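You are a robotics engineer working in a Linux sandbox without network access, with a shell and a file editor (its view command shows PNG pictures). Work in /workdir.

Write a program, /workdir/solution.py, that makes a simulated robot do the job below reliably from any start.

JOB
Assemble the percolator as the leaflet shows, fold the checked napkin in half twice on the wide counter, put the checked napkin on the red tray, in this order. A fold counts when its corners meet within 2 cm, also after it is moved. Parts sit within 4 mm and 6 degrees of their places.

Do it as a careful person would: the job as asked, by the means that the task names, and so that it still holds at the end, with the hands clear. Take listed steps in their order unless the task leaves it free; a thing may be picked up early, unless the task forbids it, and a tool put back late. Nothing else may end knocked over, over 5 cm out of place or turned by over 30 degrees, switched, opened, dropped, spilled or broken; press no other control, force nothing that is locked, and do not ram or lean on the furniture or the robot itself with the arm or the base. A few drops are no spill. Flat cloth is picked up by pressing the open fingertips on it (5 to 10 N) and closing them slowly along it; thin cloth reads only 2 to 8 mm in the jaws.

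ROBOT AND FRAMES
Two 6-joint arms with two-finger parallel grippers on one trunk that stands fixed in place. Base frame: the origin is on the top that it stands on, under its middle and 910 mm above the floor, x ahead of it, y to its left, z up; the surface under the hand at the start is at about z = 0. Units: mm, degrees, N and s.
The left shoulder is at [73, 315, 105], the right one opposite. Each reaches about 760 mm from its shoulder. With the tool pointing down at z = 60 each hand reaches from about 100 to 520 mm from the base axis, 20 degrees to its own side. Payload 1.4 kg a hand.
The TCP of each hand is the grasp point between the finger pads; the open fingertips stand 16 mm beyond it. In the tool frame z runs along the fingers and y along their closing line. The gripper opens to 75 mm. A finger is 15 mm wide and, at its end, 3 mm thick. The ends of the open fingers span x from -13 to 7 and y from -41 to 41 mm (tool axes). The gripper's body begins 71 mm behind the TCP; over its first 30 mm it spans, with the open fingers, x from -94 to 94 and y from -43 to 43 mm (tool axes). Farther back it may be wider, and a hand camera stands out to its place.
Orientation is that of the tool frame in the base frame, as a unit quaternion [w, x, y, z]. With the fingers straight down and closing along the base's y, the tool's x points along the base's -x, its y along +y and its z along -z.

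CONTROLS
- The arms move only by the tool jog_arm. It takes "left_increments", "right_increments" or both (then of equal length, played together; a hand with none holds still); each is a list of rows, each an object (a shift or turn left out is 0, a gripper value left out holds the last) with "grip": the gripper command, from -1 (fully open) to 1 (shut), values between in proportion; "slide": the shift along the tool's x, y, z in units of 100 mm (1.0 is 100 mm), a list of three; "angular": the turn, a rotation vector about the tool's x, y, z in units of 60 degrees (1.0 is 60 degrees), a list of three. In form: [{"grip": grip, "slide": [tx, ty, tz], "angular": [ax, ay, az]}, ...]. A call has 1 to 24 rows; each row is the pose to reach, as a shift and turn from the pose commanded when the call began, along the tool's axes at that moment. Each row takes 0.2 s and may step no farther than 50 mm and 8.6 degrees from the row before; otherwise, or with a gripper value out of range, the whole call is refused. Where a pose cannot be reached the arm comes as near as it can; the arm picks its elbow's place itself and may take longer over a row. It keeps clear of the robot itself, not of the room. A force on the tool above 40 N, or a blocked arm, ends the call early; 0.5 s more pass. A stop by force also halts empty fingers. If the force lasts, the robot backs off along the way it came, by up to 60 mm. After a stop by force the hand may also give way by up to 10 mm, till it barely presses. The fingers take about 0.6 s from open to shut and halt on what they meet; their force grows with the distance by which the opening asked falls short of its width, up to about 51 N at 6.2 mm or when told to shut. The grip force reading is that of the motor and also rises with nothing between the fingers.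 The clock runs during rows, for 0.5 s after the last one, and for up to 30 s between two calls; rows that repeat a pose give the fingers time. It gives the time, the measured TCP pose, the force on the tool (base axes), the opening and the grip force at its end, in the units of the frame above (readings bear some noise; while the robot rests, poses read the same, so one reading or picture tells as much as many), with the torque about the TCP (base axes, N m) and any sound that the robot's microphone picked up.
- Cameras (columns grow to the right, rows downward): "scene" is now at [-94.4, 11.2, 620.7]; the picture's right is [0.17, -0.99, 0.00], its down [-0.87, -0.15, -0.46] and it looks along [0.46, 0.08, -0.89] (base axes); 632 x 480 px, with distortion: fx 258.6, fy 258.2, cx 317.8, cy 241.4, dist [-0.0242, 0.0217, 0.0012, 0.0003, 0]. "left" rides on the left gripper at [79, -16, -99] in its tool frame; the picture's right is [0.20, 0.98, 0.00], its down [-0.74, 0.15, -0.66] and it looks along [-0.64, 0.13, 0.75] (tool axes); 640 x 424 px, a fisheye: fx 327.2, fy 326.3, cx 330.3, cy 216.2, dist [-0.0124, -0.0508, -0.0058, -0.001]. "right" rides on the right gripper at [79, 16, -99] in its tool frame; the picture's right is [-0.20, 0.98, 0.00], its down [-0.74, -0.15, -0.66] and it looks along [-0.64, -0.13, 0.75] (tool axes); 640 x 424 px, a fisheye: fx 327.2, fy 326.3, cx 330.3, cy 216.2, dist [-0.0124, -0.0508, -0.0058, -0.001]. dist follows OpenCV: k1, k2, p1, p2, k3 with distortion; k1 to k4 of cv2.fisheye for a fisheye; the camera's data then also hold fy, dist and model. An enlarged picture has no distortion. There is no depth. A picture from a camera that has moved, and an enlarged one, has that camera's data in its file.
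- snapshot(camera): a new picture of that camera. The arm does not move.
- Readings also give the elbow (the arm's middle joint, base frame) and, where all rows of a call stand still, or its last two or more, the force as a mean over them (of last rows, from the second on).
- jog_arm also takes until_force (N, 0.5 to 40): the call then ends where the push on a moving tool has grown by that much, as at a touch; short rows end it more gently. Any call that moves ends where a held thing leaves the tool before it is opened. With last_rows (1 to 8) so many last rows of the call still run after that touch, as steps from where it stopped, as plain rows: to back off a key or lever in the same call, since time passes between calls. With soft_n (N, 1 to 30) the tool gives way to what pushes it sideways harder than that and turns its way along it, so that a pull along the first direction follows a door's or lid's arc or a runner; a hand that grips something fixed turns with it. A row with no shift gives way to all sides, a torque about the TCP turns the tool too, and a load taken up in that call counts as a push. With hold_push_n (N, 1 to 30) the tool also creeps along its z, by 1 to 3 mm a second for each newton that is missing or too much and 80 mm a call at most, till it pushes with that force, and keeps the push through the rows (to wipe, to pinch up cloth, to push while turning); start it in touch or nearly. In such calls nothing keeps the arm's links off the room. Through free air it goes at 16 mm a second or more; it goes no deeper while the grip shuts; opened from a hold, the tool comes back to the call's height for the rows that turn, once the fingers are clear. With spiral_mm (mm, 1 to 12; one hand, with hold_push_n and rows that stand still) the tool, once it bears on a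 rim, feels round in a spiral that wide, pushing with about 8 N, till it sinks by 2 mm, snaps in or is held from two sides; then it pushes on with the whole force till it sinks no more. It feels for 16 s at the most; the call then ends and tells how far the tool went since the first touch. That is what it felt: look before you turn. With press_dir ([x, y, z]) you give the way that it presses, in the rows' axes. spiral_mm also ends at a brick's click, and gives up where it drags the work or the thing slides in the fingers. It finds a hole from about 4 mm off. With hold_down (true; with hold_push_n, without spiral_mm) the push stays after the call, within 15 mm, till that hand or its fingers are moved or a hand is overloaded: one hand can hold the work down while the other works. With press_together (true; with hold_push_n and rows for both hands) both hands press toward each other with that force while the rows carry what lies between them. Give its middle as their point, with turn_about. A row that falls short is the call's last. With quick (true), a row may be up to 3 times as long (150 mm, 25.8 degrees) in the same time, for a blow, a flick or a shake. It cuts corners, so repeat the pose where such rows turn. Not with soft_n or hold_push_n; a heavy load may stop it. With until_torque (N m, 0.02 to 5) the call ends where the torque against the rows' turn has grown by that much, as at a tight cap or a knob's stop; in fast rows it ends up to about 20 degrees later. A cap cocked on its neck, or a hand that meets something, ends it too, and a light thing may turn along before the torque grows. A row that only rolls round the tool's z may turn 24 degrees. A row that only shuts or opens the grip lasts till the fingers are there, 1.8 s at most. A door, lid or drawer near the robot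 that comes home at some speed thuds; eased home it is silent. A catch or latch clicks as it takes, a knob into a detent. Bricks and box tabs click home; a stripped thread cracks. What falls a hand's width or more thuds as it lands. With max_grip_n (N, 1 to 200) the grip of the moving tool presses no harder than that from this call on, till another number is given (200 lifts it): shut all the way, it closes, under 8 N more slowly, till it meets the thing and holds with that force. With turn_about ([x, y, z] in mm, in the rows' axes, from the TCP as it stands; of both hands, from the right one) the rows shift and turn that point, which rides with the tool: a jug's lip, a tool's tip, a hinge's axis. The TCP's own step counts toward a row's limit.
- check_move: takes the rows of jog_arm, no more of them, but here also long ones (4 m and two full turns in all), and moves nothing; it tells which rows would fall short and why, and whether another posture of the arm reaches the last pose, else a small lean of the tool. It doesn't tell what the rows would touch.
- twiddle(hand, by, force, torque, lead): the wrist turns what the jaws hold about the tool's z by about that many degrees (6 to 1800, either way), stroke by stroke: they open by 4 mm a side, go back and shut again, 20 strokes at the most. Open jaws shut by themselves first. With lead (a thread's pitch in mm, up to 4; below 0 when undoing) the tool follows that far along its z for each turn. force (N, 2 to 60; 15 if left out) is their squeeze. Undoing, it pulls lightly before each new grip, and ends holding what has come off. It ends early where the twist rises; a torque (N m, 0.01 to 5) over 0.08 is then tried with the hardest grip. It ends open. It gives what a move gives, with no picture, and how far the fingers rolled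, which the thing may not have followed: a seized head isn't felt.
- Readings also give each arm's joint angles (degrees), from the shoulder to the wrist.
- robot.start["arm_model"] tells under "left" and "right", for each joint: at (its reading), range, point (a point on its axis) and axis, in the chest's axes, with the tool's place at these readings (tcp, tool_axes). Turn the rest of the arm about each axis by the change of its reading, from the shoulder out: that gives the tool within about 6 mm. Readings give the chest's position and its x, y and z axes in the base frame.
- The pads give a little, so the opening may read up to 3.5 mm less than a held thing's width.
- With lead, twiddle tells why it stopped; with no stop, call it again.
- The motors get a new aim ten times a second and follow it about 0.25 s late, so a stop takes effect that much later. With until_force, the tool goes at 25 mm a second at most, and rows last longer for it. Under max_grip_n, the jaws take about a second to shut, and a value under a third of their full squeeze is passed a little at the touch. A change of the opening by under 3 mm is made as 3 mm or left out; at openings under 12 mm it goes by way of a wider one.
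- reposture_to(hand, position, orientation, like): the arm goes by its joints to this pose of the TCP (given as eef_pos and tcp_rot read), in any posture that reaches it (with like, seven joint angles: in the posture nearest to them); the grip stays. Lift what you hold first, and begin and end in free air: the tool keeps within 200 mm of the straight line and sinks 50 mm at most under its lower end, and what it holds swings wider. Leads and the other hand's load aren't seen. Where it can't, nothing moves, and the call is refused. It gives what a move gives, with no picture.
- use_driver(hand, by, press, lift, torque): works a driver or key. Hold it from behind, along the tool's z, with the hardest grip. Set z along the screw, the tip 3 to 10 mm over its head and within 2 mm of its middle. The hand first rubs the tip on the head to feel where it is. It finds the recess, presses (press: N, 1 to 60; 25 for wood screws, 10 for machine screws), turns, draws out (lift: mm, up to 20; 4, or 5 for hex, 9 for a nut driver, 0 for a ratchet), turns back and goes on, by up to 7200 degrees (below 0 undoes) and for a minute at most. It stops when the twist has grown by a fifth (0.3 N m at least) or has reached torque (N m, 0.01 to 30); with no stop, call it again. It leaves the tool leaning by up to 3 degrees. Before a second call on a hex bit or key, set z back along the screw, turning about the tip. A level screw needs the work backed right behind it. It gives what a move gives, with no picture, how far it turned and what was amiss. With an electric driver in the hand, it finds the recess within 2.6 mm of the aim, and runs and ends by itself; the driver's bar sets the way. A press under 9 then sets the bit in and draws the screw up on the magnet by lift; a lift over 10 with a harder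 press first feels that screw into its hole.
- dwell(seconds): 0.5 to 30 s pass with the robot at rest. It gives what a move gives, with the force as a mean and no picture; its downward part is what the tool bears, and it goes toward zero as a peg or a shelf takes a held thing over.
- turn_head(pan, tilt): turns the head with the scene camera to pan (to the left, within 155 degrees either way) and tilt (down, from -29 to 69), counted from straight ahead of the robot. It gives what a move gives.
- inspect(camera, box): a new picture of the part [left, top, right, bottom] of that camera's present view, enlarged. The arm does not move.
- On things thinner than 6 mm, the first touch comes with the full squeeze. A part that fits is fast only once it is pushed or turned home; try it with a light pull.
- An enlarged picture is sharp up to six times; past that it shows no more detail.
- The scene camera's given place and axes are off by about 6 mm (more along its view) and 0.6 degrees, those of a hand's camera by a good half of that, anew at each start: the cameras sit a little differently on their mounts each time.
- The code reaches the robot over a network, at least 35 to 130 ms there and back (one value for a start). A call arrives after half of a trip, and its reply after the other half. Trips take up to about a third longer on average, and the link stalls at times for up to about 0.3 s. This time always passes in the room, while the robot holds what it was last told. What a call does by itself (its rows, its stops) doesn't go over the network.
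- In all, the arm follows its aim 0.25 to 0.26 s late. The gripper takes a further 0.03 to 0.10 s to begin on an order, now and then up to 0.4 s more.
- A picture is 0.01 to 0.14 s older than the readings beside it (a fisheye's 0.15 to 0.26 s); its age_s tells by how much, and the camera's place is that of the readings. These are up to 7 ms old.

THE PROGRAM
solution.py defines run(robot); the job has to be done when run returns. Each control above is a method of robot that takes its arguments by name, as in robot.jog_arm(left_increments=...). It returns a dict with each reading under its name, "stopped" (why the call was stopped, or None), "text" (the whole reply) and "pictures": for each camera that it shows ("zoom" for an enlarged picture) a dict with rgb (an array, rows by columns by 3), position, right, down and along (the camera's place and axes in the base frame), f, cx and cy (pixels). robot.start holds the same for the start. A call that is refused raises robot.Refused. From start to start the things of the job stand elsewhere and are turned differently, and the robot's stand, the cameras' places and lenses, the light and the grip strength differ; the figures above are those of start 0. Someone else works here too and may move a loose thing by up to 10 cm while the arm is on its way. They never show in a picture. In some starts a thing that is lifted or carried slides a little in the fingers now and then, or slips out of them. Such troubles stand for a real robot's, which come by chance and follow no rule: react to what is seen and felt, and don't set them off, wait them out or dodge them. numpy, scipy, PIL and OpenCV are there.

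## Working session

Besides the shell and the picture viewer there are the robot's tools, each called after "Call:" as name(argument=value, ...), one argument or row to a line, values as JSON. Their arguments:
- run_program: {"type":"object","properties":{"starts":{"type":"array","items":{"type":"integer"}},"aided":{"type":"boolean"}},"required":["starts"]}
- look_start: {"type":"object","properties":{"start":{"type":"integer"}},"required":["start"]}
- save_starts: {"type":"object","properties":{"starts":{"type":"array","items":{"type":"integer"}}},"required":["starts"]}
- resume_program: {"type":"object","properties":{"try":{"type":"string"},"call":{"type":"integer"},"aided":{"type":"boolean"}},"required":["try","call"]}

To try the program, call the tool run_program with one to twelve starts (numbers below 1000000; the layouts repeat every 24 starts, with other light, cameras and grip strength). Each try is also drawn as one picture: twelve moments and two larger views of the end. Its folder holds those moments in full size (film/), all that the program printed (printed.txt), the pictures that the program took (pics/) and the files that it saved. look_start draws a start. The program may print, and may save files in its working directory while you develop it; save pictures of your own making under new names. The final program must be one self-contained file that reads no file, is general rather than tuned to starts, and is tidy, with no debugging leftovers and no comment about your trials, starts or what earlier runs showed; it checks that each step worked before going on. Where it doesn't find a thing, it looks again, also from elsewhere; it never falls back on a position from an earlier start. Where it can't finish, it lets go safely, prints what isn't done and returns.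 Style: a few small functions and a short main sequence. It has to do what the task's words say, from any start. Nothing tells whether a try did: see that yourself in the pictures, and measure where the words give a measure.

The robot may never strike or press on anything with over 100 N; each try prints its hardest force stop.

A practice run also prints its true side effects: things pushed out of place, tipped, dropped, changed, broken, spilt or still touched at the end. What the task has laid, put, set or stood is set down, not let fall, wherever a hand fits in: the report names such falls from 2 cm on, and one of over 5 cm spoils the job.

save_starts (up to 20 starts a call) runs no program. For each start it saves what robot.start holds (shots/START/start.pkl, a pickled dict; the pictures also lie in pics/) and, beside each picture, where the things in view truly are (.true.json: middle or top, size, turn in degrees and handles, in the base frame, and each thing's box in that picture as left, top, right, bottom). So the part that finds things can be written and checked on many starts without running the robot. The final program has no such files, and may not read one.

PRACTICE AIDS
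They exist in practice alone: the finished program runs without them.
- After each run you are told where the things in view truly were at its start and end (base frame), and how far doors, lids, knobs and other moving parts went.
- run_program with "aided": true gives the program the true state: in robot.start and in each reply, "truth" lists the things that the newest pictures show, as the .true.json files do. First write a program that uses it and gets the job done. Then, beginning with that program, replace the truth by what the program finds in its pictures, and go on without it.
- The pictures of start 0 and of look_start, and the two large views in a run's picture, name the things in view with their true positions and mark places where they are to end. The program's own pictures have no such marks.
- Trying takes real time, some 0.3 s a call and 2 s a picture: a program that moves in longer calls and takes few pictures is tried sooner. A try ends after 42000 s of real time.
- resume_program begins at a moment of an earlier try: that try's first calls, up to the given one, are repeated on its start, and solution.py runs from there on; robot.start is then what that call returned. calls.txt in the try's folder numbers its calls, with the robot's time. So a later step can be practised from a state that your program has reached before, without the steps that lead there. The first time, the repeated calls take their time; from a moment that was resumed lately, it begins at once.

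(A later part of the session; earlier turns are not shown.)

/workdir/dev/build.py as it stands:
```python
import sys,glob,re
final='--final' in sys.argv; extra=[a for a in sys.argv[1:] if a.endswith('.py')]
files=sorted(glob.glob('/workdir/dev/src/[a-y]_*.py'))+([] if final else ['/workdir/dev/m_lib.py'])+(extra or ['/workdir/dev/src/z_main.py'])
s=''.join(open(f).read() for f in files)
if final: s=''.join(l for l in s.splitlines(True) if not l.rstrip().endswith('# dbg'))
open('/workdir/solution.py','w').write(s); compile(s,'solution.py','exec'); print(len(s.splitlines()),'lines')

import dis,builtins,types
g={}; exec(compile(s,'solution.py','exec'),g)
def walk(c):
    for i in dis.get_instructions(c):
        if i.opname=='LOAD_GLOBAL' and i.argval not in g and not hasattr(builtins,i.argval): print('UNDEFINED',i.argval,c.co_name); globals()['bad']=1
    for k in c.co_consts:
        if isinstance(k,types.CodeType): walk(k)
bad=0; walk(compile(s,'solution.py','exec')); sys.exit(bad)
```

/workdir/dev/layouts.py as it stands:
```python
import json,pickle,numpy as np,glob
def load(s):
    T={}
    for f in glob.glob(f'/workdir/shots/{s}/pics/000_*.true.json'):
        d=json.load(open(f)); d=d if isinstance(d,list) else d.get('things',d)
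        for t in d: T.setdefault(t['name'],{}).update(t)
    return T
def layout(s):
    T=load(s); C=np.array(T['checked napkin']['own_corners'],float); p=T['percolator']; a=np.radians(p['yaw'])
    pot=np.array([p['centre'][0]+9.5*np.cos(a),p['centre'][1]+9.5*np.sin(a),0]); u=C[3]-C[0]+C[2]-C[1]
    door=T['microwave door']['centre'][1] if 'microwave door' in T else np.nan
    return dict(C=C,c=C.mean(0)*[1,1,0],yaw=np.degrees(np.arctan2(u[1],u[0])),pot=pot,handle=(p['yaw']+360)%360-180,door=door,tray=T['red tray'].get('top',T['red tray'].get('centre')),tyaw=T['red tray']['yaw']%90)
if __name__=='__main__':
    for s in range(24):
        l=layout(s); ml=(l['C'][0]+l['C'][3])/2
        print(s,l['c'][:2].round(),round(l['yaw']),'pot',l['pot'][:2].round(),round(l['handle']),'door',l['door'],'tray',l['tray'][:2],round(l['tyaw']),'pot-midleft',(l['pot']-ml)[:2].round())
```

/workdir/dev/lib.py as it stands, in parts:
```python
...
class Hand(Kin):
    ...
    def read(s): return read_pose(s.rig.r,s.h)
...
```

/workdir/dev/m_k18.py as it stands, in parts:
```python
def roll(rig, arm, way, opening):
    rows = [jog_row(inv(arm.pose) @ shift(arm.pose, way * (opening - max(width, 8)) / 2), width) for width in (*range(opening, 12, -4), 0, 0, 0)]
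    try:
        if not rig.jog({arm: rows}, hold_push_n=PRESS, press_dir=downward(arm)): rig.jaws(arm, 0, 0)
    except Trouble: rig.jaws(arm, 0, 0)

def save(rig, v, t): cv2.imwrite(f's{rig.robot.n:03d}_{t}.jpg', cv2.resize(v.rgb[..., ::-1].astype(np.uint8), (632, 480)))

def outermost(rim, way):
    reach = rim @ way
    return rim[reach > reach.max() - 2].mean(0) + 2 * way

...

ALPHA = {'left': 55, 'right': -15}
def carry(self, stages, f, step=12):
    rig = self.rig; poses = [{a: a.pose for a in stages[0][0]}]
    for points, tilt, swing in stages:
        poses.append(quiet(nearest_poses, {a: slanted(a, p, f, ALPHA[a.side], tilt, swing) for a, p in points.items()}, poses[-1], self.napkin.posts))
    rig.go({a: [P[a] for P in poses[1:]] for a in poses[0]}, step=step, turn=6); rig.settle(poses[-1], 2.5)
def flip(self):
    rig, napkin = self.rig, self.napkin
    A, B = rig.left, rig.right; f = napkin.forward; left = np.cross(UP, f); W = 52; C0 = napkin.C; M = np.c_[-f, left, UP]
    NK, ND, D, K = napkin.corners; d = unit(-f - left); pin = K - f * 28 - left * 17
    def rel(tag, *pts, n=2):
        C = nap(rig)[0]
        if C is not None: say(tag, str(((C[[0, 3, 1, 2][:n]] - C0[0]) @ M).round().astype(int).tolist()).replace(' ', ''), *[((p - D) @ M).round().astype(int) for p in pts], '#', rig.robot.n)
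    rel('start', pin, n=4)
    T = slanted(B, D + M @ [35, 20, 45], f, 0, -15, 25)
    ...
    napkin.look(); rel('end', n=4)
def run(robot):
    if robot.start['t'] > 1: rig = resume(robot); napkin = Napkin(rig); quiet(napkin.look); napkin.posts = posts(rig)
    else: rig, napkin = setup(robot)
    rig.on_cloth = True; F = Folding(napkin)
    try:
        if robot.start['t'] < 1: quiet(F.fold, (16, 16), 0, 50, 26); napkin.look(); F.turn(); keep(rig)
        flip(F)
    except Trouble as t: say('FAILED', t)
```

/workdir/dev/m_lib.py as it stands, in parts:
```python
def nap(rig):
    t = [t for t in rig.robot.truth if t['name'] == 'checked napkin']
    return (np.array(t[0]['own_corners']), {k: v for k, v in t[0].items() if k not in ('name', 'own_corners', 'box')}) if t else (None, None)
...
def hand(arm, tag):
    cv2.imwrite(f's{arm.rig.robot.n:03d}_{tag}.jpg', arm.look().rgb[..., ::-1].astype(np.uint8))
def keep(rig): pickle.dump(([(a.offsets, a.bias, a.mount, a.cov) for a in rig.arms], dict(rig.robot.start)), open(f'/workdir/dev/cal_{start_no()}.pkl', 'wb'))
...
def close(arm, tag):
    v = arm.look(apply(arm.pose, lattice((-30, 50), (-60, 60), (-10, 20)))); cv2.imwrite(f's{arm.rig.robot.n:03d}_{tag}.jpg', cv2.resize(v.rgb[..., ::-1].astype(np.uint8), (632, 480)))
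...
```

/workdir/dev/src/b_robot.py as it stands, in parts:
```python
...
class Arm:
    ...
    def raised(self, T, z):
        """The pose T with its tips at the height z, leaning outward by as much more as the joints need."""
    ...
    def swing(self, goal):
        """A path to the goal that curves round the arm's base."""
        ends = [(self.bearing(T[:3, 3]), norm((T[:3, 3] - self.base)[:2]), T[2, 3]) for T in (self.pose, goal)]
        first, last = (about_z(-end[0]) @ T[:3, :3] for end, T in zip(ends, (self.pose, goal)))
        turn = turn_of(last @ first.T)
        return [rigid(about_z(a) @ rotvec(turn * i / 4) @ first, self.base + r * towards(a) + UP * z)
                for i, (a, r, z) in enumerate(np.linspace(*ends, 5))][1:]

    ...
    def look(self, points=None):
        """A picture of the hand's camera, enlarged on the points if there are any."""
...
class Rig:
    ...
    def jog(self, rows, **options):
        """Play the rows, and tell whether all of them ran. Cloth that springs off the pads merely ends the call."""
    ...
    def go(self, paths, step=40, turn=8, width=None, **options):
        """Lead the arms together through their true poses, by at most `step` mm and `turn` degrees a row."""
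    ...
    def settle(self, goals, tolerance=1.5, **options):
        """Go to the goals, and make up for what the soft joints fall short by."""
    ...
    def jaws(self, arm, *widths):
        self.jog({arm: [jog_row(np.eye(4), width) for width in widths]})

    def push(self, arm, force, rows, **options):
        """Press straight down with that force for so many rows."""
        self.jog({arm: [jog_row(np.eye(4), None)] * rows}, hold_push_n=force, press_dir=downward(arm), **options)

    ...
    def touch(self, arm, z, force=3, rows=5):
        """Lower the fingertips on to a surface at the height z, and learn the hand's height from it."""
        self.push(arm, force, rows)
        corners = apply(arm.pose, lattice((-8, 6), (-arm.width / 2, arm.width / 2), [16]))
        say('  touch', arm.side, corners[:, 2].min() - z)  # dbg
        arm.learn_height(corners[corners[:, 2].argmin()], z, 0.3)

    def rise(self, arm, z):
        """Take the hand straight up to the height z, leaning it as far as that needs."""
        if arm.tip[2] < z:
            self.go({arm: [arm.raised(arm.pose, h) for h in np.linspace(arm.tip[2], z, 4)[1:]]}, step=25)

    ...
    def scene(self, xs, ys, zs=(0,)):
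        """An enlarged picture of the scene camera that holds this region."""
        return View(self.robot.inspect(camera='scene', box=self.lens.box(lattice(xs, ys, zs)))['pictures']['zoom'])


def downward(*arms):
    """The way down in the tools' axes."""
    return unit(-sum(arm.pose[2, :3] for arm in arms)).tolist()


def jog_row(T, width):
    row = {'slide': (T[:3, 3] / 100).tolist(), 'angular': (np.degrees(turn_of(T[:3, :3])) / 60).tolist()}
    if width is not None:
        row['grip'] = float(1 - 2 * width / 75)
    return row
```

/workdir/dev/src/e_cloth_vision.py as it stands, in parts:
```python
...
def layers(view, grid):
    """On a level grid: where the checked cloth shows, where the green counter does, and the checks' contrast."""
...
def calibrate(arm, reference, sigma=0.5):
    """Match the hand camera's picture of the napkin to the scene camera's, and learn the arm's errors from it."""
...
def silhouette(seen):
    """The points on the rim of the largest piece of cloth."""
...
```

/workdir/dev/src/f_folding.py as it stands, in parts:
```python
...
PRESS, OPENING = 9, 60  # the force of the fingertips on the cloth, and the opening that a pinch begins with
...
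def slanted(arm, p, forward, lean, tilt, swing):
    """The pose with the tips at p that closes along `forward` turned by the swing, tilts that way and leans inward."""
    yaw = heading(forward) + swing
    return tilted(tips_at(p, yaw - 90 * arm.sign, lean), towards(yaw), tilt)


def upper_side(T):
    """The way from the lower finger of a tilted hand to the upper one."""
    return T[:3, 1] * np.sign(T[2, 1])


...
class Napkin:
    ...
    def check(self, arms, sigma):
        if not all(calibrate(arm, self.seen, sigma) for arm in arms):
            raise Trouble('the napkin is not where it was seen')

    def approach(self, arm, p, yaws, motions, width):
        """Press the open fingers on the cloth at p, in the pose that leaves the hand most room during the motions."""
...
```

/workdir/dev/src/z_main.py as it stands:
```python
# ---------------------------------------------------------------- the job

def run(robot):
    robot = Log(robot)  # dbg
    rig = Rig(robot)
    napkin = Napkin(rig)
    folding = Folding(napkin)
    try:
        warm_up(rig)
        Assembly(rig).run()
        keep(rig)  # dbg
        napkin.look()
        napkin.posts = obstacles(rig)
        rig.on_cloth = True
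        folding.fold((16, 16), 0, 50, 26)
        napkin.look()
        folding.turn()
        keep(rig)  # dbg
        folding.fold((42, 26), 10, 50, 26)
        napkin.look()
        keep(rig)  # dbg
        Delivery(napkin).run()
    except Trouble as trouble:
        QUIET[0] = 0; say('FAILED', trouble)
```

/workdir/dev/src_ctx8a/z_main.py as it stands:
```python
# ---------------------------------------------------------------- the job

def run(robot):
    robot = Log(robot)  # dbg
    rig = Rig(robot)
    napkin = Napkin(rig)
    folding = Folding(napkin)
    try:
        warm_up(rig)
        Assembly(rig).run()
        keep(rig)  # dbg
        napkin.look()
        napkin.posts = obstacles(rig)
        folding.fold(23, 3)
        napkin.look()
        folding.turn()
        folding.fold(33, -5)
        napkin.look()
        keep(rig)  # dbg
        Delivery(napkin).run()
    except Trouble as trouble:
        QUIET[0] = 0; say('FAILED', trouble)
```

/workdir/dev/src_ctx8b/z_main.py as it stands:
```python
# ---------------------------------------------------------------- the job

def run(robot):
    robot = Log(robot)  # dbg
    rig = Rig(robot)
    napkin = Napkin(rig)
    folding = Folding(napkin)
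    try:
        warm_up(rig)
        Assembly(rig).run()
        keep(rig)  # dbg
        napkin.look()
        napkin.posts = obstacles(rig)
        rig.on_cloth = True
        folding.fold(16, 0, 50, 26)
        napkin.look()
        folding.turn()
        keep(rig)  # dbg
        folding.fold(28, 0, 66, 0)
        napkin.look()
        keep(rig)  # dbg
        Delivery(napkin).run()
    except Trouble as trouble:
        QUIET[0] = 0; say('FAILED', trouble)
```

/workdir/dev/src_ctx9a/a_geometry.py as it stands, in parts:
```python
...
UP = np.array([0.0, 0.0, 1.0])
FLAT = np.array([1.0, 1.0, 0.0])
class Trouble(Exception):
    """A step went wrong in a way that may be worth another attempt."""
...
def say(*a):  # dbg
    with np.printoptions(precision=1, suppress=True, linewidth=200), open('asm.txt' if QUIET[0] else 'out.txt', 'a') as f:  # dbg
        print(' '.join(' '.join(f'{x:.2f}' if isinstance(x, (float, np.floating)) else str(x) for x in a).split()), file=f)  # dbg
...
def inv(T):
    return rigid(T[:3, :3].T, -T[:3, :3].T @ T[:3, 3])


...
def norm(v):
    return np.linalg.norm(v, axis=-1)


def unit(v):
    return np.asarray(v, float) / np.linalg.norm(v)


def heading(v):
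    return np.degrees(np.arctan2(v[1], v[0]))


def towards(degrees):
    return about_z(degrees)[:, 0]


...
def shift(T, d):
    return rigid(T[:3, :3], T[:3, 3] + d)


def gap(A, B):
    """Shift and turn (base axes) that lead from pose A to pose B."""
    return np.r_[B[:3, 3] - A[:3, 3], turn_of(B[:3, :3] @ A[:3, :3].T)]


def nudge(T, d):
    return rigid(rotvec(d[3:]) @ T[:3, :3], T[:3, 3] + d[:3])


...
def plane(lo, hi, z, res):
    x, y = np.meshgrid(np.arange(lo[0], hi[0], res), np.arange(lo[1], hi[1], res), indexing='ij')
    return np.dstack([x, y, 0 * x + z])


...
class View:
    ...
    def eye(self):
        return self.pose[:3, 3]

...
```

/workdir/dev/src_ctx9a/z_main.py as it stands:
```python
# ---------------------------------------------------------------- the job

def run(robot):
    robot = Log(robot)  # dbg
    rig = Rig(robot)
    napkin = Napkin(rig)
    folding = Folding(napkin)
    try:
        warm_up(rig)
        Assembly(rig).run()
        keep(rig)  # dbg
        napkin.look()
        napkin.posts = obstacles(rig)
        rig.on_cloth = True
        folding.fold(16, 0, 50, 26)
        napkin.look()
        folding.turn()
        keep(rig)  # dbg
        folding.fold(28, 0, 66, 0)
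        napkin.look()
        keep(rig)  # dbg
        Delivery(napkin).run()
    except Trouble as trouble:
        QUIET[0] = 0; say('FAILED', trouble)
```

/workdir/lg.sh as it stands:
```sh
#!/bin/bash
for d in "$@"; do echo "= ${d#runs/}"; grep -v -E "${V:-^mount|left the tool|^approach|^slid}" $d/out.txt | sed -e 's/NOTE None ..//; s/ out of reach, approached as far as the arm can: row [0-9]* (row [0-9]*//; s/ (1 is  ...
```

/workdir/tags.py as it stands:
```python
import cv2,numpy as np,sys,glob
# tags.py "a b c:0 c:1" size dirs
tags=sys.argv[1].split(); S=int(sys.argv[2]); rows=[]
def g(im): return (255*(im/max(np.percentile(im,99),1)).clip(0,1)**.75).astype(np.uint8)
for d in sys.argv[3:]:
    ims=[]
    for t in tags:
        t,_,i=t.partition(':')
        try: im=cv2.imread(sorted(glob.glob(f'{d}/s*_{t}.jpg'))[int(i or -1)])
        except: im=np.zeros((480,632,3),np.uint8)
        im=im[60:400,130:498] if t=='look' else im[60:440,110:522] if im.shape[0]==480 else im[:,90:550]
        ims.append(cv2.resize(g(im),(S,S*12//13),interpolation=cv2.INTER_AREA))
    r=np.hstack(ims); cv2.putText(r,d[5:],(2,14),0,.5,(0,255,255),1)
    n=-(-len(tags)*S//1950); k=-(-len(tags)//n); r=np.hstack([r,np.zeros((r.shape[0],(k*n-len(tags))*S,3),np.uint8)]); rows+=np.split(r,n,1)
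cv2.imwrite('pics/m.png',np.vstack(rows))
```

View /workdir/start0/pics/000_scene.png

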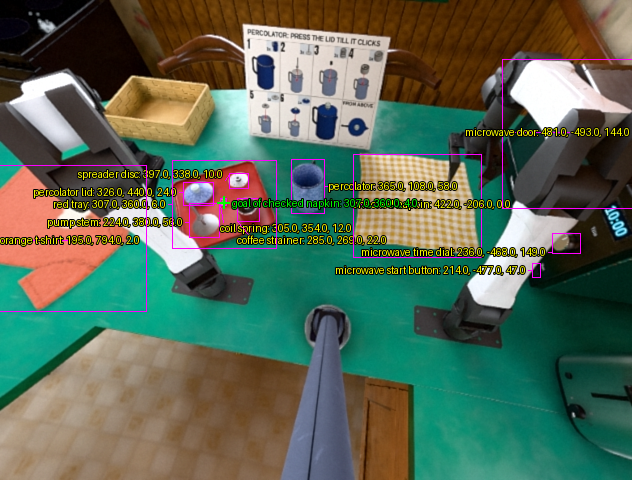

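```bash
cd /workdir && cat dev/off.py; V='^mount|left the tool|^approach|^slid|^level|^turn|tight' ./lg.sh runs/083* runs/087_start1* runs/091* | cut -c1-150
```

```text
import sys,pickle,types,importlib.util; sys.path.insert(0,'/workdir/dev')
import numpy as np
from layouts import layout
spec=importlib.util.spec_from_file_location('S','/workdir/solution.py'); S=importlib.util.module_from_spec(spec); spec.loader.exec_module(S)
def rig(s): return S.Rig(types.SimpleNamespace(start=pickle.load(open(f'/workdir/shots/{s}/start.pkl','rb'))))
= 083_start101
look [ 348. -184.] 15 [340. 341.] gaps z 3 # 13
look [ 347. -183.] 4 [167. 341.] gaps 9 9 [[-6,-7],[-6,-8]] z 17 # 47
look [ 418. -189.] -1 [337. 169.] gaps 9 8 [[6,-5],[8,-5]] z 17 # 80
right hand: joint 6 at its end; short by 5.0 mm and 1.0 degrees)']
A 2.20 # 93
60,95 [[6,6,42],[337,13,1],[339,17,2],[15,26,56]] # 101
B 2.00
held [[10,19,44],[333,11,1],[335,14,2],[14,40,51]] [ 82. 103. 93.] [31. 37. 37.] # 111
up [[14,0,246],[155,2,1],[158,4,2],[11,23,250]] [ 38. 141. 235.] [ 26. 22. 234.] # 113
down [[130,-7,35],[157,1,1],[160,3,2],[128,16,39]] [136. 132. 22.] [132. 11. 17.] # 115
look [ 361. -189.] 10 [150. 167.] gaps 34 31 21 4 48 45 [[14,0],[-17,12],[-16,8],[19,-20]] z 37 # 119
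= 083_start113
look [ 414. -177.] 11 [350. 350.] gaps z 3 # 13
look [ 343. -162.] 1 [174. 354.] gaps 9 9 [[-6,-7],[-5,-8]] z 16 # 63
look [ 424. -179.] -1 [345. 175.] gaps 9 8 [[6,-5],[8,-4]] z 17 # 94
A 2.10 # 108
60,95 [[4,0,37],[337,3,1],[342,7,2],[11,8,41]] # 117
72,108 [[10,-6,48],[337,3,1],[342,7,2],[18,2,52]] # 120
B 1.80
held [[10,10,48],[326,-3,1],[334,2,2],[14,19,48]] [ 89. 97. 108.] [34. 18. 37.] # 131
up [[6,16,249],[152,-16,1],[161,-13,2],[8,26,247]] [ 39. 149. 235.] [ 26. 22. 234.] # 133
down [[142,-5,40],[150,-17,1],[158,-14,2],[142,5,36]] [142. 128. 21.] [143. 1. 18.] # 135
look [ 356. -175.] 12 [149. 173.] gaps 43 35 17 9 46 38 [[7,-16],[-15,19],[-7,14],[16,-17]] z 53 # 139
= 083_start125
look [ 357. -207.] 15 [350. 350.] gaps z 3 # 13
look [ 349. -208.] 4 [169. 347.] gaps 11 5 [[-4,-3],[-10,-3]] z 17 # 48
look [ 421. -210.] -2 [340. 172.] gaps 11 5 [[4,-3],[4,-10]] z 17 # 80
right hand: joint 6 at its end; short by 3.0 mm and 1.0 degrees)']
A 3.40 # 93
60,95 [[1,-11,61],[327,-14,1],[329,-12,2],[9,0,67]] # 101
B 1.70
held [[3,-7,61],[320,-17,1],[322,-14,2],[8,5,64]] [ 83. 104. 95.] [26. 15. 51.] # 110
up [[5,1,247],[147,-19,1],[150,-17,2],[5,15,248]] [ 41. 143. 234.] [ 25. 22. 234.] # 112
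down [[126,-1,39],[142,-26,1],[145,-24,1],[126,12,39]] [141. 142. 20.] [138. 15. 17.] # 114
look [ 357. -220.] 23 [147. 170.] gaps 29 26 7 4 29 26 [[2,-14],[0,15],[2,12],[-5,-13]] z 42 # 118
= 083_start99
look [ 400. -165.] 20 [346. 345.] gaps z 3 # 13
look [ 342. -184.] 2 [166. 343.] gaps 10 12 [[-9,-8],[-4,-9]] z 17 # 53
look [ 422. -191.] -2 [343. 168.] gaps 9 12 [[7,-10],[8,-5]] z 17 # 81
A 2.30 # 91
60,95 [[-6,-4,36],[327,-3,1],[331,3,1],[1,10,45]] # 99
72,108 [[-1,-9,47],[327,-3,1],[331,3,1],[6,4,57]] # 102
B 1.50
held [[-3,10,46],[323,-5,1],[328,1,1],[2,26,50]] [ 90. 92. 108.] [23. 20. 41.] # 111
up [[5,14,239],[163,6,1],[168,11,1],[5,31,240]] [ 39. 142. 232.] [ 27. 22. 231.] # 113
down [[145,20,29],[168,9,1],[173,15,2],[145,37,33]] [160. 151. 21.] [156. 32. 21.] # 115
look [ 355. -209.] -1 [159. 158.] gaps 33 28 59 7 72 65 [[-7,1],[-14,21],[-10,15],[31,-36]] z 34 # 119
= 087_start101
look [ 348. -184.] 15 [340. 341.] gaps z 3 # 13
look [ 348. -183.] 4 [159. 345.] gaps 9 8 [[-3,-8],[0,-9]] z 17 # 49
look [ 295. -157.] 4 [340. 163.] gaps 10 7 [[-7,2],[-9,-2]] z 17 # 94
start [[0,0,0],[9,-2,1],[344,-2,0],[351,1,1]] # 94
A [] 2.20 [-26.1 -17.5 3.2] # 111
lift [[6,-1,1],[10,14,6]] [ 8 -2 3] # 116
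lift [[6,-2,6],[12,11,13]] [ 9 0 10] # 118
lift [[8,-2,19],[17,6,25]] [13 0 26] # 121
lift [[11,-5,27],[20,1,33]] [15 -3 34] # 123
lift [[21,-17,42],[30,-10,45]] [ 17 -17 40] # 125
held 0.0 [[7,13,30],[19,12,32]] [35 0 26] # 133
up [[73,102,16],[82,124,15],[245,47,0],[252,48,0]] [ 52 22 166] [285 210 0] [253 45 0] # 139
down [[154,168,1],[156,193,1],[223,46,0],[230,44,0]] [223 67 20] # 144
look [279. -78.] 33 [202. 171.] gaps 141 146 24 6 162 166 [[59,31],[-61,-43],[-68,-41],[70,53]] z 32 # 148
end [[153,168,1],[155,193,1],[223,46,0],[230,44,0]] # 148
= 087_start113
look [ 414. -177.] 11 [350. 350.] gaps z 3 # 13
look [ 345. -175.] 2 [169. 353.] gaps 9 8 [[-4,-7],[-2,-9]] z 17 # 57
look [ 282. -146.] 19 [348. 171.] gaps 9 8 [[-8,3],[-9,1]] z 17 # 101
look [ 297. -157.] 4 [347. 170.] gaps 9 9 [[-8,4],[-9,1]] z 17 # 124
start [[0,0,0],[9,1,1],[339,-3,0],[347,0,1]] # 124
A [] 1.80 [-23.5 -12.1 9.2] # 142
lift [[-15,-6,4],[-3,20,10]] [-4 -1 17] # 147
lift [[-10,-9,15],[4,16,22]] [-2 -4 25] # 150
lift [[-7,-13,24],[8,13,32]] [ 0 -9 32] # 152
lift [[1,-20,36],[18,3,45]] [ 1 -19 37] # 155
lift [[7,-23,45],[24,0,55]] [ 3 -25 42] # 157
held 0.0 [[8,10,36],[21,27,42]] [21 -8 27] # 165
up [[58,43,172],[71,36,76],[253,8,0],[260,10,1]] [ 53 23 165] [276 181 0] [267 9 0] # 170
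down [[246,43,24],[209,118,1],[252,7,0],[259,9,1]] [234 26 19] # 176
look [ 294. -143.] 7 [183. 171.] gaps 40 36 90 7 119 120 [[-15,1],[-9,-37],[-16,-35],[40,72]] z 34 # 180
end [[264,44,9],[212,118,1],[255,7,0],[262,9,1]] # 180
= 091_start101
start [[0,0,0],[9,-2,1],[344,-1,0],[351,1,1]] [ 39 144 0] # 3
pin 0.07 [[-1,-2,0],[8,-2,1]] [-4 -3 4] # 22
A 0.0 [[-13,-7,0],[-4,-7,1]] [-17 -8 2] # 28
lift [[-12,-7,0],[-3,-6,1]] [-6 -7 4] # 34
FAILED low
```

```bash
cd /workdir && python3 - <<'E'
s=open('dev/m_k18.py').read()
head=s[:s.index('def flip(self):')]
open('dev/m_k19.py','w').write(head+'''def corner_seen(arm, near, way):
    seen = layers(arm.look(), plane(near - 70, near + 70, 1, 0.5))
    return outermost(silhouette(seen), way)
def flip(self):
    rig, napkin = self.rig, self.napkin
    A, B = rig.left, rig.right; f = napkin.forward; left = np.cross(UP, f); W = 60; C0 = napkin.C; M = np.c_[-f, left, UP]
    NK, ND, D, K = napkin.corners; SW = -30; out = towards(heading(f) + SW)
    def rel(tag, *pts, n=2):
        C = nap(rig)[0]
        if C is not None: say(tag, str(((C[[0, 3, 1, 2][:n]] - C0[0]) @ M).round().astype(int).tolist()).replace(' ', ''), *[((p - D) @ M).round().astype(int) for p in pts], '#', rig.robot.n)
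    outer = lambda: B.tip + out * B.width / 2
    tilt = lambda: round(np.degrees(np.arcsin(B.pose[:3, 2] @ out)), 1)
    pose = lambda: slanted(B, D + out * (8 - W / 2) + UP * 4, f, 0, -8, SW)
    rig.go({B: B.swing(B.raised(pose(), 220))}, width=W)
    for z in (120, 45): rig.go({B: B.raised(pose(), z)}); napkin.check([B], .5)
    napkin.approach(A, napkin.middle + left * 30, np.arange(-90, 1, 15), [np.eye(4)], 75); rig.push(A, PRESS, 3, hold_down=True)
    for z in (20, 4):
        D0, D = D, corner_seen(B, D, out); say('seen', D - D0)
        rig.settle({B: shift(pose(), UP * z)}, step=15)
    keep(rig); say('#', rig.robot.n)
    rig.push(B, 5, 8, hold_down=True); close(B, 'b'); rel(f'pin {tilt()}', outer())
    at = B.pose
    for s in (10, 20, 30, 40):
        goal = shift(at, -out * s); miss = gap(B.pose, goal) * [1, 1, 0, 1, 1, 1]
        rig.jog({B: [jog_row(inv(B.pose) @ nudge(B.pose, miss * k), None) for k in (.25, .5, .75, 1)]}, hold_push_n=5, press_dir=downward(B), hold_down=True)
        close(B, 'b'); rel(f's{s} {tilt()}', outer())
    roll(rig, B, out, W); close(B, 'b'); rel(f'B {B.width} {tilt()}', outer())
    rig.go({B: shift(B.pose, UP * 50 - out * 10)}, step=10); close(B, 'b'); rel('up', B.tip)
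    rig.rise(A, 200)
    save(rig, rig.scene(D[0] + np.array([-130, 30]), D[1] + np.array([-40, 190]), (0, 110)), 's')
'''+s[s.index('def run(robot):'):])
E
python3 dev/build.py dev/m_k19.py
```

```text
1476 lines
```

Call:
resume_program(
  try="087_start99",
  call=95,
  aided=true,
)

```text
start 99: the program ran to its end; ended at 140 s after 9 calls; force stops 0; side effects: none; picture: runs/092_start99/film.png
truly, at the start (base frame, mm): percolator middle [441.0, 120.0, 58.0], turned -131.0 degrees; pump stem middle [281.0, 349.0, 56.0], turned -178.0 degrees; coffee strainer middle [407.0, 349.0, 22.0], turned -178.0 degrees; spreader disc middle [402.0, 480.0, 10.0], turned -178.0 degrees; percolator lid middle [278.0, 467.0, 24.0], turned -178.0 degrees; checked napkin middle [392.0, -166.0, 0.0], its own corners [[164.0, -63.0, 1.0], [288.0, -384.0, 1.0], [609.0, -266.0, 1.0], [486.0, 54.0, 1.0]], 100% lying open; wide counter top [400.0, 70.0, 0.0], turned -90.0 degrees; red tray top [339.0, 412.0, 4.0], turned -178.0 degrees; red tray middle [339.0, 412.0, 6.0], turned -178.0 degrees; microwave door middle [481.0, -493.0, 144.0], turned to 0.0 degrees (shut 0.0, open 100.0); microwave time dial middle [236.0, -468.0, 149.0], turned to 0.0 degrees (shut 0.0, open 330.0); microwave stop button middle [258.0, -477.0, 47.0], slid to -0.0 (shut 0.0, open 2.0); microwave start button middle [214.0, -477.0, 47.0], slid to -0.0 (shut 0.0, open 2.0); orange t-shirt middle [195.0, 794.0, 2.0], its own corners (two of the hem, then the upper outer ends) [[362.0, 1025.0, 2.0], [29.0, 1025.0, 2.0], [-57.0, 679.0, 3.0], [447.0, 679.0, 3.0]], the middle of its top edge [195.0, 591.0, 2.0], 100% lying open; microwave turntable middle [472.0, -663.0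, 49.0], turned to 0.0 degrees (shut 0.0, open 90.0)
truly, at the end (base frame, mm): percolator middle [441.0, 120.0, 58.0], turned -131.0 degrees; pump stem middle [281.0, 349.0, 56.0], turned -178.0 degrees; coil spring middle [343.0, 408.0, 12.0], turned -178.0 degrees; coffee strainer middle [407.0, 349.0, 22.0], turned -178.0 degrees; spreader disc middle [402.0, 480.0, 10.0], turned -178.0 degrees; percolator lid middle [278.0, 467.0, 24.0], turned -178.0 degrees; checked napkin middle [276.0, -167.0, 2.0], its own corners [[463.0, -224.0, 1.0], [121.0, -266.0, 1.0], [113.0, -259.0, 1.0], [453.0, -222.0, 2.0]], 52% lying open; wide counter top [400.0, 70.0, 0.0], turned -90.0 degrees; red tray top [339.0, 412.0, 4.0], turned -178.0 degrees; microwave door middle [481.0, -493.0, 144.0], turned to 0.0 degrees (shut 0.0, open 100.0); microwave stop button middle [258.0, -477.0, 47.0], slid to -0.0 (shut 0.0, open 2.0); microwave time dial middle [236.0, -468.0, 149.0], turned to 0.0 degrees (shut 0.0, open 330.0); microwave start button middle [214.0, -477.0, 47.0], slid to -0.0 (shut 0.0, open 2.0); microwave turntable middle [472.0, -663.0, 49.0], turned to 0.0 degrees (shut 0.0, open 90.0)
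truly, parts that move: microwave door turns from 0 (shut) to 100 (open) degrees: 0 at the start, 0 to 0 on the way, 0 at the end; microwave time dial turns from 0 (shut) to 330 (open) degrees: 0 at the start, 0 to 0 on the way, 0 at the end; microwave stop button slides from 0 (shut) to 2 (open) mm: -0 at the start, -0 to -0 on the way, -0 at the end; microwave start button slides from 0 (shut) to 2 (open) mm: -0 at the start, -0 to -0 on the way, -0 at the end; microwave turntable turns from 0 (shut) to 90 (open) degrees: 0 at the start, 0 to 0 on the way, 0 at the end; toaster cancel button slides from 0 (shut) to 2 (open) mm: -0 at the start, -0 to -0 on the way, -0 at the end; toaster browning dial turns from 0 (shut) to 250 (open) degrees: 100 at the start, 100 to 100 on the way, 100 at the end; toaster lever slides from 0 (shut) to 76 (open) mm: -0 at the start, -0 to -0 on the way, -0 at the end
```

```bash
cd /workdir && cat runs/092*/out.txt; tail -5 runs/092*/calls.txt | cut -c1-200; ls runs/092*/pics
```

```text
approach left [ 286.3 -132.3] -60 2 72.09
NOTE stopped in row 14 (left hand): the arm was blocked (arm near the other arm); the commanded pose is now the measured one ['left hand out of reach, approached as far as the arm can: row 13 (row 13: the arm would meet the other arm; short by 9.0 mm and 1.0 degrees)']
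FAILED stopped in row 14 (left hand): the arm was blocked (arm near the other arm); the commanded pose is now the measured one
100 134.6 s jog_arm
101 134.6 s snapshot
102 136.1 s jog_arm
103 136.1 s snapshot
104 140.3 s jog_arm
116_zoom.json
116_zoom.png
117_zoom.json
117_zoom.png
118_zoom.json
118_zoom.png
119_zoom.json
119_zoom.png
123_right.json
123_right.png
125_right.json
125_right.png
```

```bash
cd /workdir && python3 - <<'E'
s=open('dev/m_k19.py').read()
a=s.index('    napkin.approach(A'); b=s.index('    for z in (20, 4)')
s=s[:a]+'''    T = slanted(A, K - f * 90 - left * 55 + UP * 10, f, 25, -1, 10)
    rig.go({A: A.swing(A.raised(shift(T, left * 40), 210))}, width=60)
    rig.go({A: A.raised(T, 100)}); napkin.check([A], .5); rig.go({A: A.raised(T, 40)}); rig.settle({A: T}, step=15); rig.push(A, PRESS, 8, hold_down=True)
'''+s[b:]
s=s.replace('f, 0, -8, SW)','f, 10, -8, SW)')
open('dev/m_k19.py','w').write(s)
E
python3 dev/build.py dev/m_k19.py
```

```text
1478 lines
```

Call:
resume_program(
  try="087_start99",
  call=95,
  aided=true,
)

```text
start 99: the program ran to its end; ended at 169 s after 40 calls; force stops 0; side effects: gingham napkin is still touched; picture: runs/093_start99/film.png
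truly, at the start (base frame, mm): percolator middle [441.0, 120.0, 58.0], turned -131.0 degrees; pump stem middle [281.0, 349.0, 56.0], turned -178.0 degrees; coffee strainer middle [407.0, 349.0, 22.0], turned -178.0 degrees; spreader disc middle [402.0, 480.0, 10.0], turned -178.0 degrees; percolator lid middle [278.0, 467.0, 24.0], turned -178.0 degrees; checked napkin middle [392.0, -166.0, 0.0], its own corners [[164.0, -63.0, 1.0], [288.0, -384.0, 1.0], [609.0, -266.0, 1.0], [486.0, 54.0, 1.0]], 100% lying open; wide counter top [400.0, 70.0, 0.0], turned -90.0 degrees; red tray top [339.0, 412.0, 4.0], turned -178.0 degrees; red tray middle [339.0, 412.0, 6.0], turned -178.0 degrees; microwave door middle [481.0, -493.0, 144.0], turned to 0.0 degrees (shut 0.0, open 100.0); microwave time dial middle [236.0, -468.0, 149.0], turned to 0.0 degrees (shut 0.0, open 330.0); microwave stop button middle [258.0, -477.0, 47.0], slid to -0.0 (shut 0.0, open 2.0); microwave start button middle [214.0, -477.0, 47.0], slid to -0.0 (shut 0.0, open 2.0); orange t-shirt middle [195.0, 794.0, 2.0], its own corners (two of the hem, then the upper outer ends) [[362.0, 1025.0, 2.0], [29.0, 1025.0, 2.0], [-57.0, 679.0, 3.0], [447.0, 679.0, 3.0]], the middle of its top edge [195.0, 591.0, 2.0], 100% lying open; microwave turntable middle [472.0, -663.0, 49.0], turned to 0.0 degrees (shut 0.0, open 90.0)
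truly, at the end (base frame, mm): percolator middle [441.0, 120.0, 58.0], turned -131.0 degrees; pump stem middle [281.0, 349.0, 56.0], turned -178.0 degrees; coffee strainer middle [407.0, 349.0, 22.0], turned -178.0 degrees; spreader disc middle [402.0, 480.0, 10.0], turned -178.0 degrees; percolator lid middle [278.0, 467.0, 24.0], turned -178.0 degrees; checked napkin middle [274.0, -175.0, 8.0], its own corners [[382.0, -195.0, 56.0], [120.0, -270.0, 1.0], [114.0, -265.0, 2.0], [380.0, -203.0, 58.0]], 46% lying open; wide counter top [400.0, 70.0, 0.0], turned -90.0 degrees; red tray top [339.0, 412.0, 4.0], turned -178.0 degrees; microwave stop button middle [258.0, -477.0, 47.0], slid to -0.0 (shut 0.0, open 2.0); microwave door middle [481.0, -493.0, 144.0], turned to 0.0 degrees (shut 0.0, open 100.0); microwave time dial middle [236.0, -468.0, 149.0], turned to 0.0 degrees (shut 0.0, open 330.0); microwave start button middle [214.0, -477.0, 47.0], slid to -0.0 (shut 0.0, open 2.0)
truly, parts that move: microwave door turns from 0 (shut) to 100 (open) degrees: 0 at the start, 0 to 0 on the way, 0 at the end; microwave time dial turns from 0 (shut) to 330 (open) degrees: 0 at the start, 0 to 0 on the way, 0 at the end; microwave stop button slides from 0 (shut) to 2 (open) mm: -0 at the start, -0 to -0 on the way, -0 at the end; microwave start button slides from 0 (shut) to 2 (open) mm: -0 at the start, -0 to -0 on the way, -0 at the end; microwave turntable turns from 0 (shut) to 90 (open) degrees: 0 at the start, 0 to 0 on the way, 0 at the end
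```

```bash
cd /workdir && ./lg.sh runs/093*; python3 tags.py "b:0 b:1 b:2 b:3 b:4 b:5 b:6 s:0" 400 runs/093*
```

```text
= 093_start99
seen [ 6.9 -5.3 0. ]
seen [-0.2 -2.8 0. ]
# 24
pin -7.4 [[2,-20,0],[11,-16,1]] [-8 -3 14] # 26
s10 -6.1 [[2,-20,0],[11,-16,1]] [-8 -1 13] # 28
s20 -4.5 [[2,-20,0],[11,-16,1]] [-6 0 12] # 30
s30 -2.9 [[2,-20,0],[11,-16,1]] [-2 4 11] # 32
s40 -2.2 [[2,-20,0],[12,-16,1]] [ 0 5 11] # 34
B 2.3 -9.4 [[45,10,0],[48,1,3]] [46 29 10] # 36
up [[63,10,20],[67,2,23]] [66 29 30] # 38
```

View /workdir/pics/m.png

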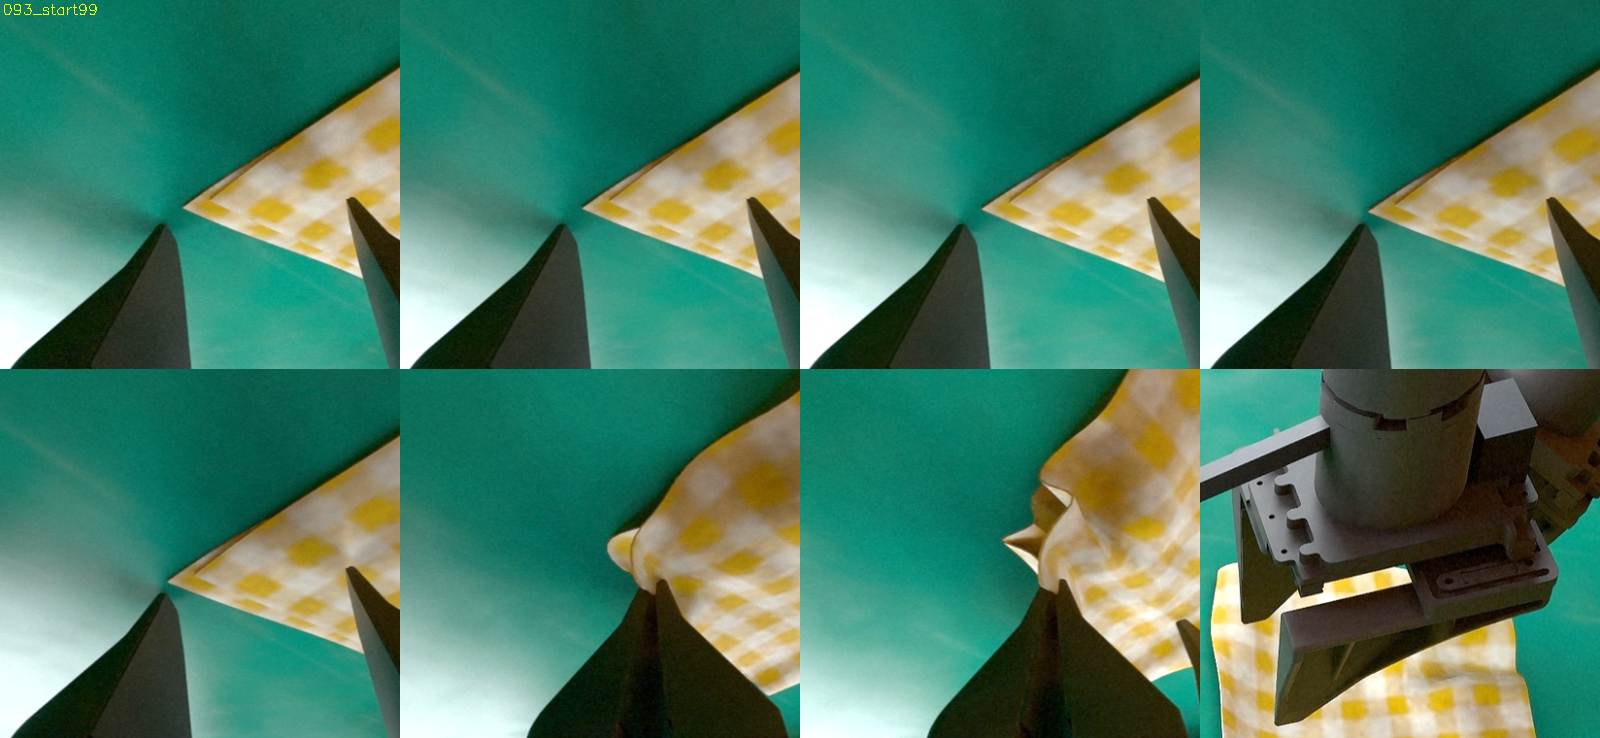

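```bash
cd /workdir && python3 - <<'E'
s=open('dev/m_k19.py').read()
head=s[:s.index('def flip(self):')].replace("{'left': 55, 'right': -15}","{'left': 35, 'right': 25}")
open('dev/m_k20.py','w').write(head+'''def scrape(self, arm, corner, swing, lean, rel, W=52):
    rig, napkin = self.rig, self.napkin; f = napkin.forward; out = towards(heading(f) + swing)
    outer = lambda: arm.tip + out * arm.width / 2
    tilt = lambda: round(np.degrees(np.arcsin(arm.pose[2, 1] * np.sign(arm.pose[:3, 1] @ out))), 1)
    pose = lambda off, z: slanted(arm, corner + out * (off - W / 2) + UP * z, f, lean, -9, swing)
    rig.go({arm: arm.swing(arm.raised(pose(15, 0), 220))}, width=W)
    rig.go({arm: arm.raised(pose(15, 0), 120)}); calibrate(arm, napkin.seen, 1)
    rig.go({arm: arm.raised(pose(15, 0), 45)}); corner = corner_seen(arm, corner, out)
    rig.settle({arm: pose(15, 18)}, 3, step=15); rig.touch(arm, 0, 3, 8); corner = corner_seen(arm, corner, out)
    rig.go({arm: shift(arm.pose, UP * 25)}, step=10); rig.settle({arm: pose(7, 9)}, step=10)
    keep(rig); say('#', rig.robot.n)
    rig.push(arm, 5, 6, hold_down=True); rel(f'pin {tilt()}', outer() - corner)
    at = arm.tip
    def drag(ds, ws): return rig.jog({arm: [jog_row(inv(arm.pose) @ shift(arm.pose, -out * d), w) for d, w in zip(ds, ws)]}, hold_push_n=5, press_dir=downward(arm), hold_down=True)
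    log = []
    for _ in range(7):
        drag((3, 6, 9), [None] * 3); log += [tilt(), round((at - arm.tip) @ out)]
        if (at - arm.tip) @ out > 4: break
    close(arm, 'b'); rel(str(np.array(log)), outer() - corner)
    drag(np.arange(1, 9) * 2, W - np.arange(1, 9) * 4); close(arm, 'b'); rel(f'half {tilt()}', outer() - corner)
    rig.jaws(arm, 0, 0); close(arm, 'b'); rel(f'shut {arm.width} {tilt()}', outer() - corner)
    rig.go({arm: shift(arm.pose, UP * 35 + out * 25)}, step=10)
    if arm.width < 1: raise Trouble('empty')
    p = corner - out * 42
    carry(self, [({arm: p + UP * 20}, 0, 0)], f, 10); close(arm, 'b'); rel('held', arm.tip - corner, n=4)
    return p
def flip(self):
    rig, napkin = self.rig, self.napkin
    A, B = rig.left, rig.right; f = napkin.forward; left = np.cross(UP, f); C0 = napkin.C; M = np.c_[-f, left, UP]
    NK, ND, D, K = napkin.corners
    def rel(tag, *pts, n=2):
        C = nap(rig)[0]
        if C is not None: say(tag, str(((C[[0, 3, 1, 2][:n]] - C0[0]) @ M).round().astype(int).tolist()).replace(' ', ''), *[(p @ M).round().astype(int) for p in pts], '#', rig.robot.n)
    b = scrape(self, B, D, -35, 0, rel); a = scrape(self, A, K, 40, 25, rel)
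    span = norm(a - b); say('span', span); keep(rig)
    def pair(b, f, tilt): return {A: b + np.cross(UP, f) * span, B: b}
    carry(self, [(pair(b + f * x + UP * z, f, t), t, 0) for x, z, t in [(-10, 60, 0), (-30, 105, 0), (-60, 140, 5)]], f); hand(B, 'e')
    spot = (D + K) / 2 - f * 280; view = rig.scene(spot[0] + np.array([-110, 110]), spot[1] + np.array([-140, 140])); save(rig, view, 'u')
    rim = silhouette(layers(view, plane(spot - [120, 160, 0], spot + [70, 160, 0], 1, 1)))
    low = {a: outermost(rim, unit(left * a.sign - f)) for a in rig.arms}; rel('up', B.tip - D, *[p - D for p in low.values()], n=4)
    g, across = f, left; b = low[B] + g * 45 + across * 24
    carry(self, [(pair(b + g * x + UP * z, g, t), min(t, 50), 0) for x, z, t in [(125, 140, 15), (70, 115, 35), (28, 72, 60), (8, 40, 80), (0, 22, 90)]], g); close(B, 'g'); close(A, 'g'); rel('down', B.tip - D, n=4)
    opened = {arm: shift(arm.pose, 26 * upper_side(arm.pose)) for arm in rig.arms}; paths = {}
    rig.go(opened, step=8, width=54); close(B, 'g'); rel('open', n=4)
    for arm, T in opened.items():
        way = -unit(T[:3, 2] * FLAT)
        paths[arm] = [shift(T, way * 45 + UP * 10), arm.raised(shift(T, way * 55), 70), arm.raised(T, 170)]
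    rig.go(paths, step=15)
    napkin.look(); rel('end', n=4)
'''+s[s.index('def run(robot):'):])
E
python3 dev/build.py dev/m_k20.py
```

```text
1498 lines
```

Call:
resume_program(
  try="087_start99",
  call=95,
  aided=true,
)

```text
start 99: the program ran to its end; ended at 212 s after 70 calls; force stops 0; side effects: none; picture: runs/094_start99/film.png
truly, at the start (base frame, mm): percolator middle [441.0, 120.0, 58.0], turned -131.0 degrees; pump stem middle [281.0, 349.0, 56.0], turned -178.0 degrees; coffee strainer middle [407.0, 349.0, 22.0], turned -178.0 degrees; spreader disc middle [402.0, 480.0, 10.0], turned -178.0 degrees; percolator lid middle [278.0, 467.0, 24.0], turned -178.0 degrees; checked napkin middle [392.0, -166.0, 0.0], its own corners [[164.0, -63.0, 1.0], [288.0, -384.0, 1.0], [609.0, -266.0, 1.0], [486.0, 54.0, 1.0]], 100% lying open; wide counter top [400.0, 70.0, 0.0], turned -90.0 degrees; red tray top [339.0, 412.0, 4.0], turned -178.0 degrees; red tray middle [339.0, 412.0, 6.0], turned -178.0 degrees; microwave door middle [481.0, -493.0, 144.0], turned to 0.0 degrees (shut 0.0, open 100.0); microwave time dial middle [236.0, -468.0, 149.0], turned to 0.0 degrees (shut 0.0, open 330.0); microwave stop button middle [258.0, -477.0, 47.0], slid to -0.0 (shut 0.0, open 2.0); microwave start button middle [214.0, -477.0, 47.0], slid to -0.0 (shut 0.0, open 2.0); orange t-shirt middle [195.0, 794.0, 2.0], its own corners (two of the hem, then the upper outer ends) [[362.0, 1025.0, 2.0], [29.0, 1025.0, 2.0], [-57.0, 679.0, 3.0], [447.0, 679.0, 3.0]], the middle of its top edge [195.0, 591.0, 2.0], 100% lying open; microwave turntable middle [472.0, -663.0, 49.0], turned to 0.0 degrees (shut 0.0, open 90.0)
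truly, at the end (base frame, mm): percolator middle [441.0, 120.0, 58.0], turned -131.0 degrees; pump stem middle [281.0, 349.0, 56.0], turned -178.0 degrees; coffee strainer middle [407.0, 349.0, 22.0], turned -178.0 degrees; spreader disc middle [402.0, 480.0, 10.0], turned -178.0 degrees; percolator lid middle [278.0, 467.0, 24.0], turned -178.0 degrees; checked napkin middle [226.0, -171.0, 5.0], its own corners [[213.0, -258.0, 28.0], [154.0, -264.0, 1.0], [146.0, -257.0, 1.0], [213.0, -251.0, 28.0]], 28% lying open; wide counter top [400.0, 70.0, 0.0], turned -90.0 degrees; red tray top [339.0, 412.0, 4.0], turned -178.0 degrees; microwave time dial middle [236.0, -468.0, 149.0], turned to 0.0 degrees (shut 0.0, open 330.0); microwave door middle [481.0, -493.0, 144.0], turned to 0.0 degrees (shut 0.0, open 100.0); microwave stop button middle [258.0, -477.0, 47.0], slid to -0.0 (shut 0.0, open 2.0); microwave start button middle [214.0, -477.0, 47.0], slid to -0.0 (shut 0.0, open 2.0); red tray middle [339.0, 412.0, 6.0], turned -178.0 degrees; glass dish middle [425.0, -678.0, 296.0], turned 180.0 degrees
truly, parts that move: microwave door turns from 0 (shut) to 100 (open) degrees: 0 at the start, 0 to 0 on the way, 0 at the end; microwave time dial turns from 0 (shut) to 330 (open) degrees: 0 at the start, 0 to 0 on the way, 0 at the end; microwave stop button slides from 0 (shut) to 2 (open) mm: -0 at the start, -0 to -0 on the way, -0 at the end; microwave start button slides from 0 (shut) to 2 (open) mm: -0 at the start, -0 to -0 on the way, -0 at the end; microwave turntable turns from 0 (shut) to 90 (open) degrees: 0 at the start, 0 to 0 on the way, 0 at the end
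```

```bash
cd /workdir && ./lg.sh runs/094*; python3 tags.py "b:0 b:1 b:2 b:3 b:4 b:5 b:6 b:7 e:0 u:0 g:0 g:1 g:2 look" 275 runs/094*
```

```text
= 094_start99
touch right 10.16
# 14
pin -8.6 [[0,0,0],[10,3,1]] [-7 -4 4] # 15
[-7. 2. -5.3 2. -3.4 4. -2.5 9. ] [[0,0,0],[10,3,1]] [-1 3 2] # 20
half -4.6 [[30,34,10],[35,24,1]] [32 30 1] # 22
shut 2.3 -5.8 [[44,40,10],[48,34,3]] [45 40 1] # 24
held [[37,25,31],[36,22,22],[335,-10,0],[342,-2,0]] [35 25 20] # 28
touch left 4.49
# 40
pin -9.0 [[37,25,31],[36,22,22]] [-5 3 8] # 41
[-7.7 1. -6.6 2. -5.4 3. -4.5 8. ] [[37,25,31],[36,22,22]] [-1 -4 6] # 46
half -5.3 [[37,25,31],[36,22,22]] [ 25 -28 5] # 48
shut 8.4 -7.7 [[37,23,31],[36,20,22]] [ 36 -41 4] # 50
held [[37,25,31],[36,21,22],[330,-12,0],[337,-5,0]] [ 33 -28 20] # 55
span 108.37
up [[98,28,151],[96,25,142],[300,-12,0],[308,-5,0]] [ 96 28 141] [329 160 0] [309 -7 0] # 60
down [[265,19,26],[261,14,19],[310,-7,0],[317,0,0]] [263 18 21] # 65
open [[249,-6,29],[247,0,28],[312,-6,0],[319,1,0]] # 67
look [ 232. -169.] 7 [172. 164.] gaps 65 72 7 11 66 72 [[31,-4],[-28,-3],[-35,5],[32,3]] z 44 # 70
end [[252,-7,27],[251,0,27],[312,-6,0],[319,1,0]] # 70
```

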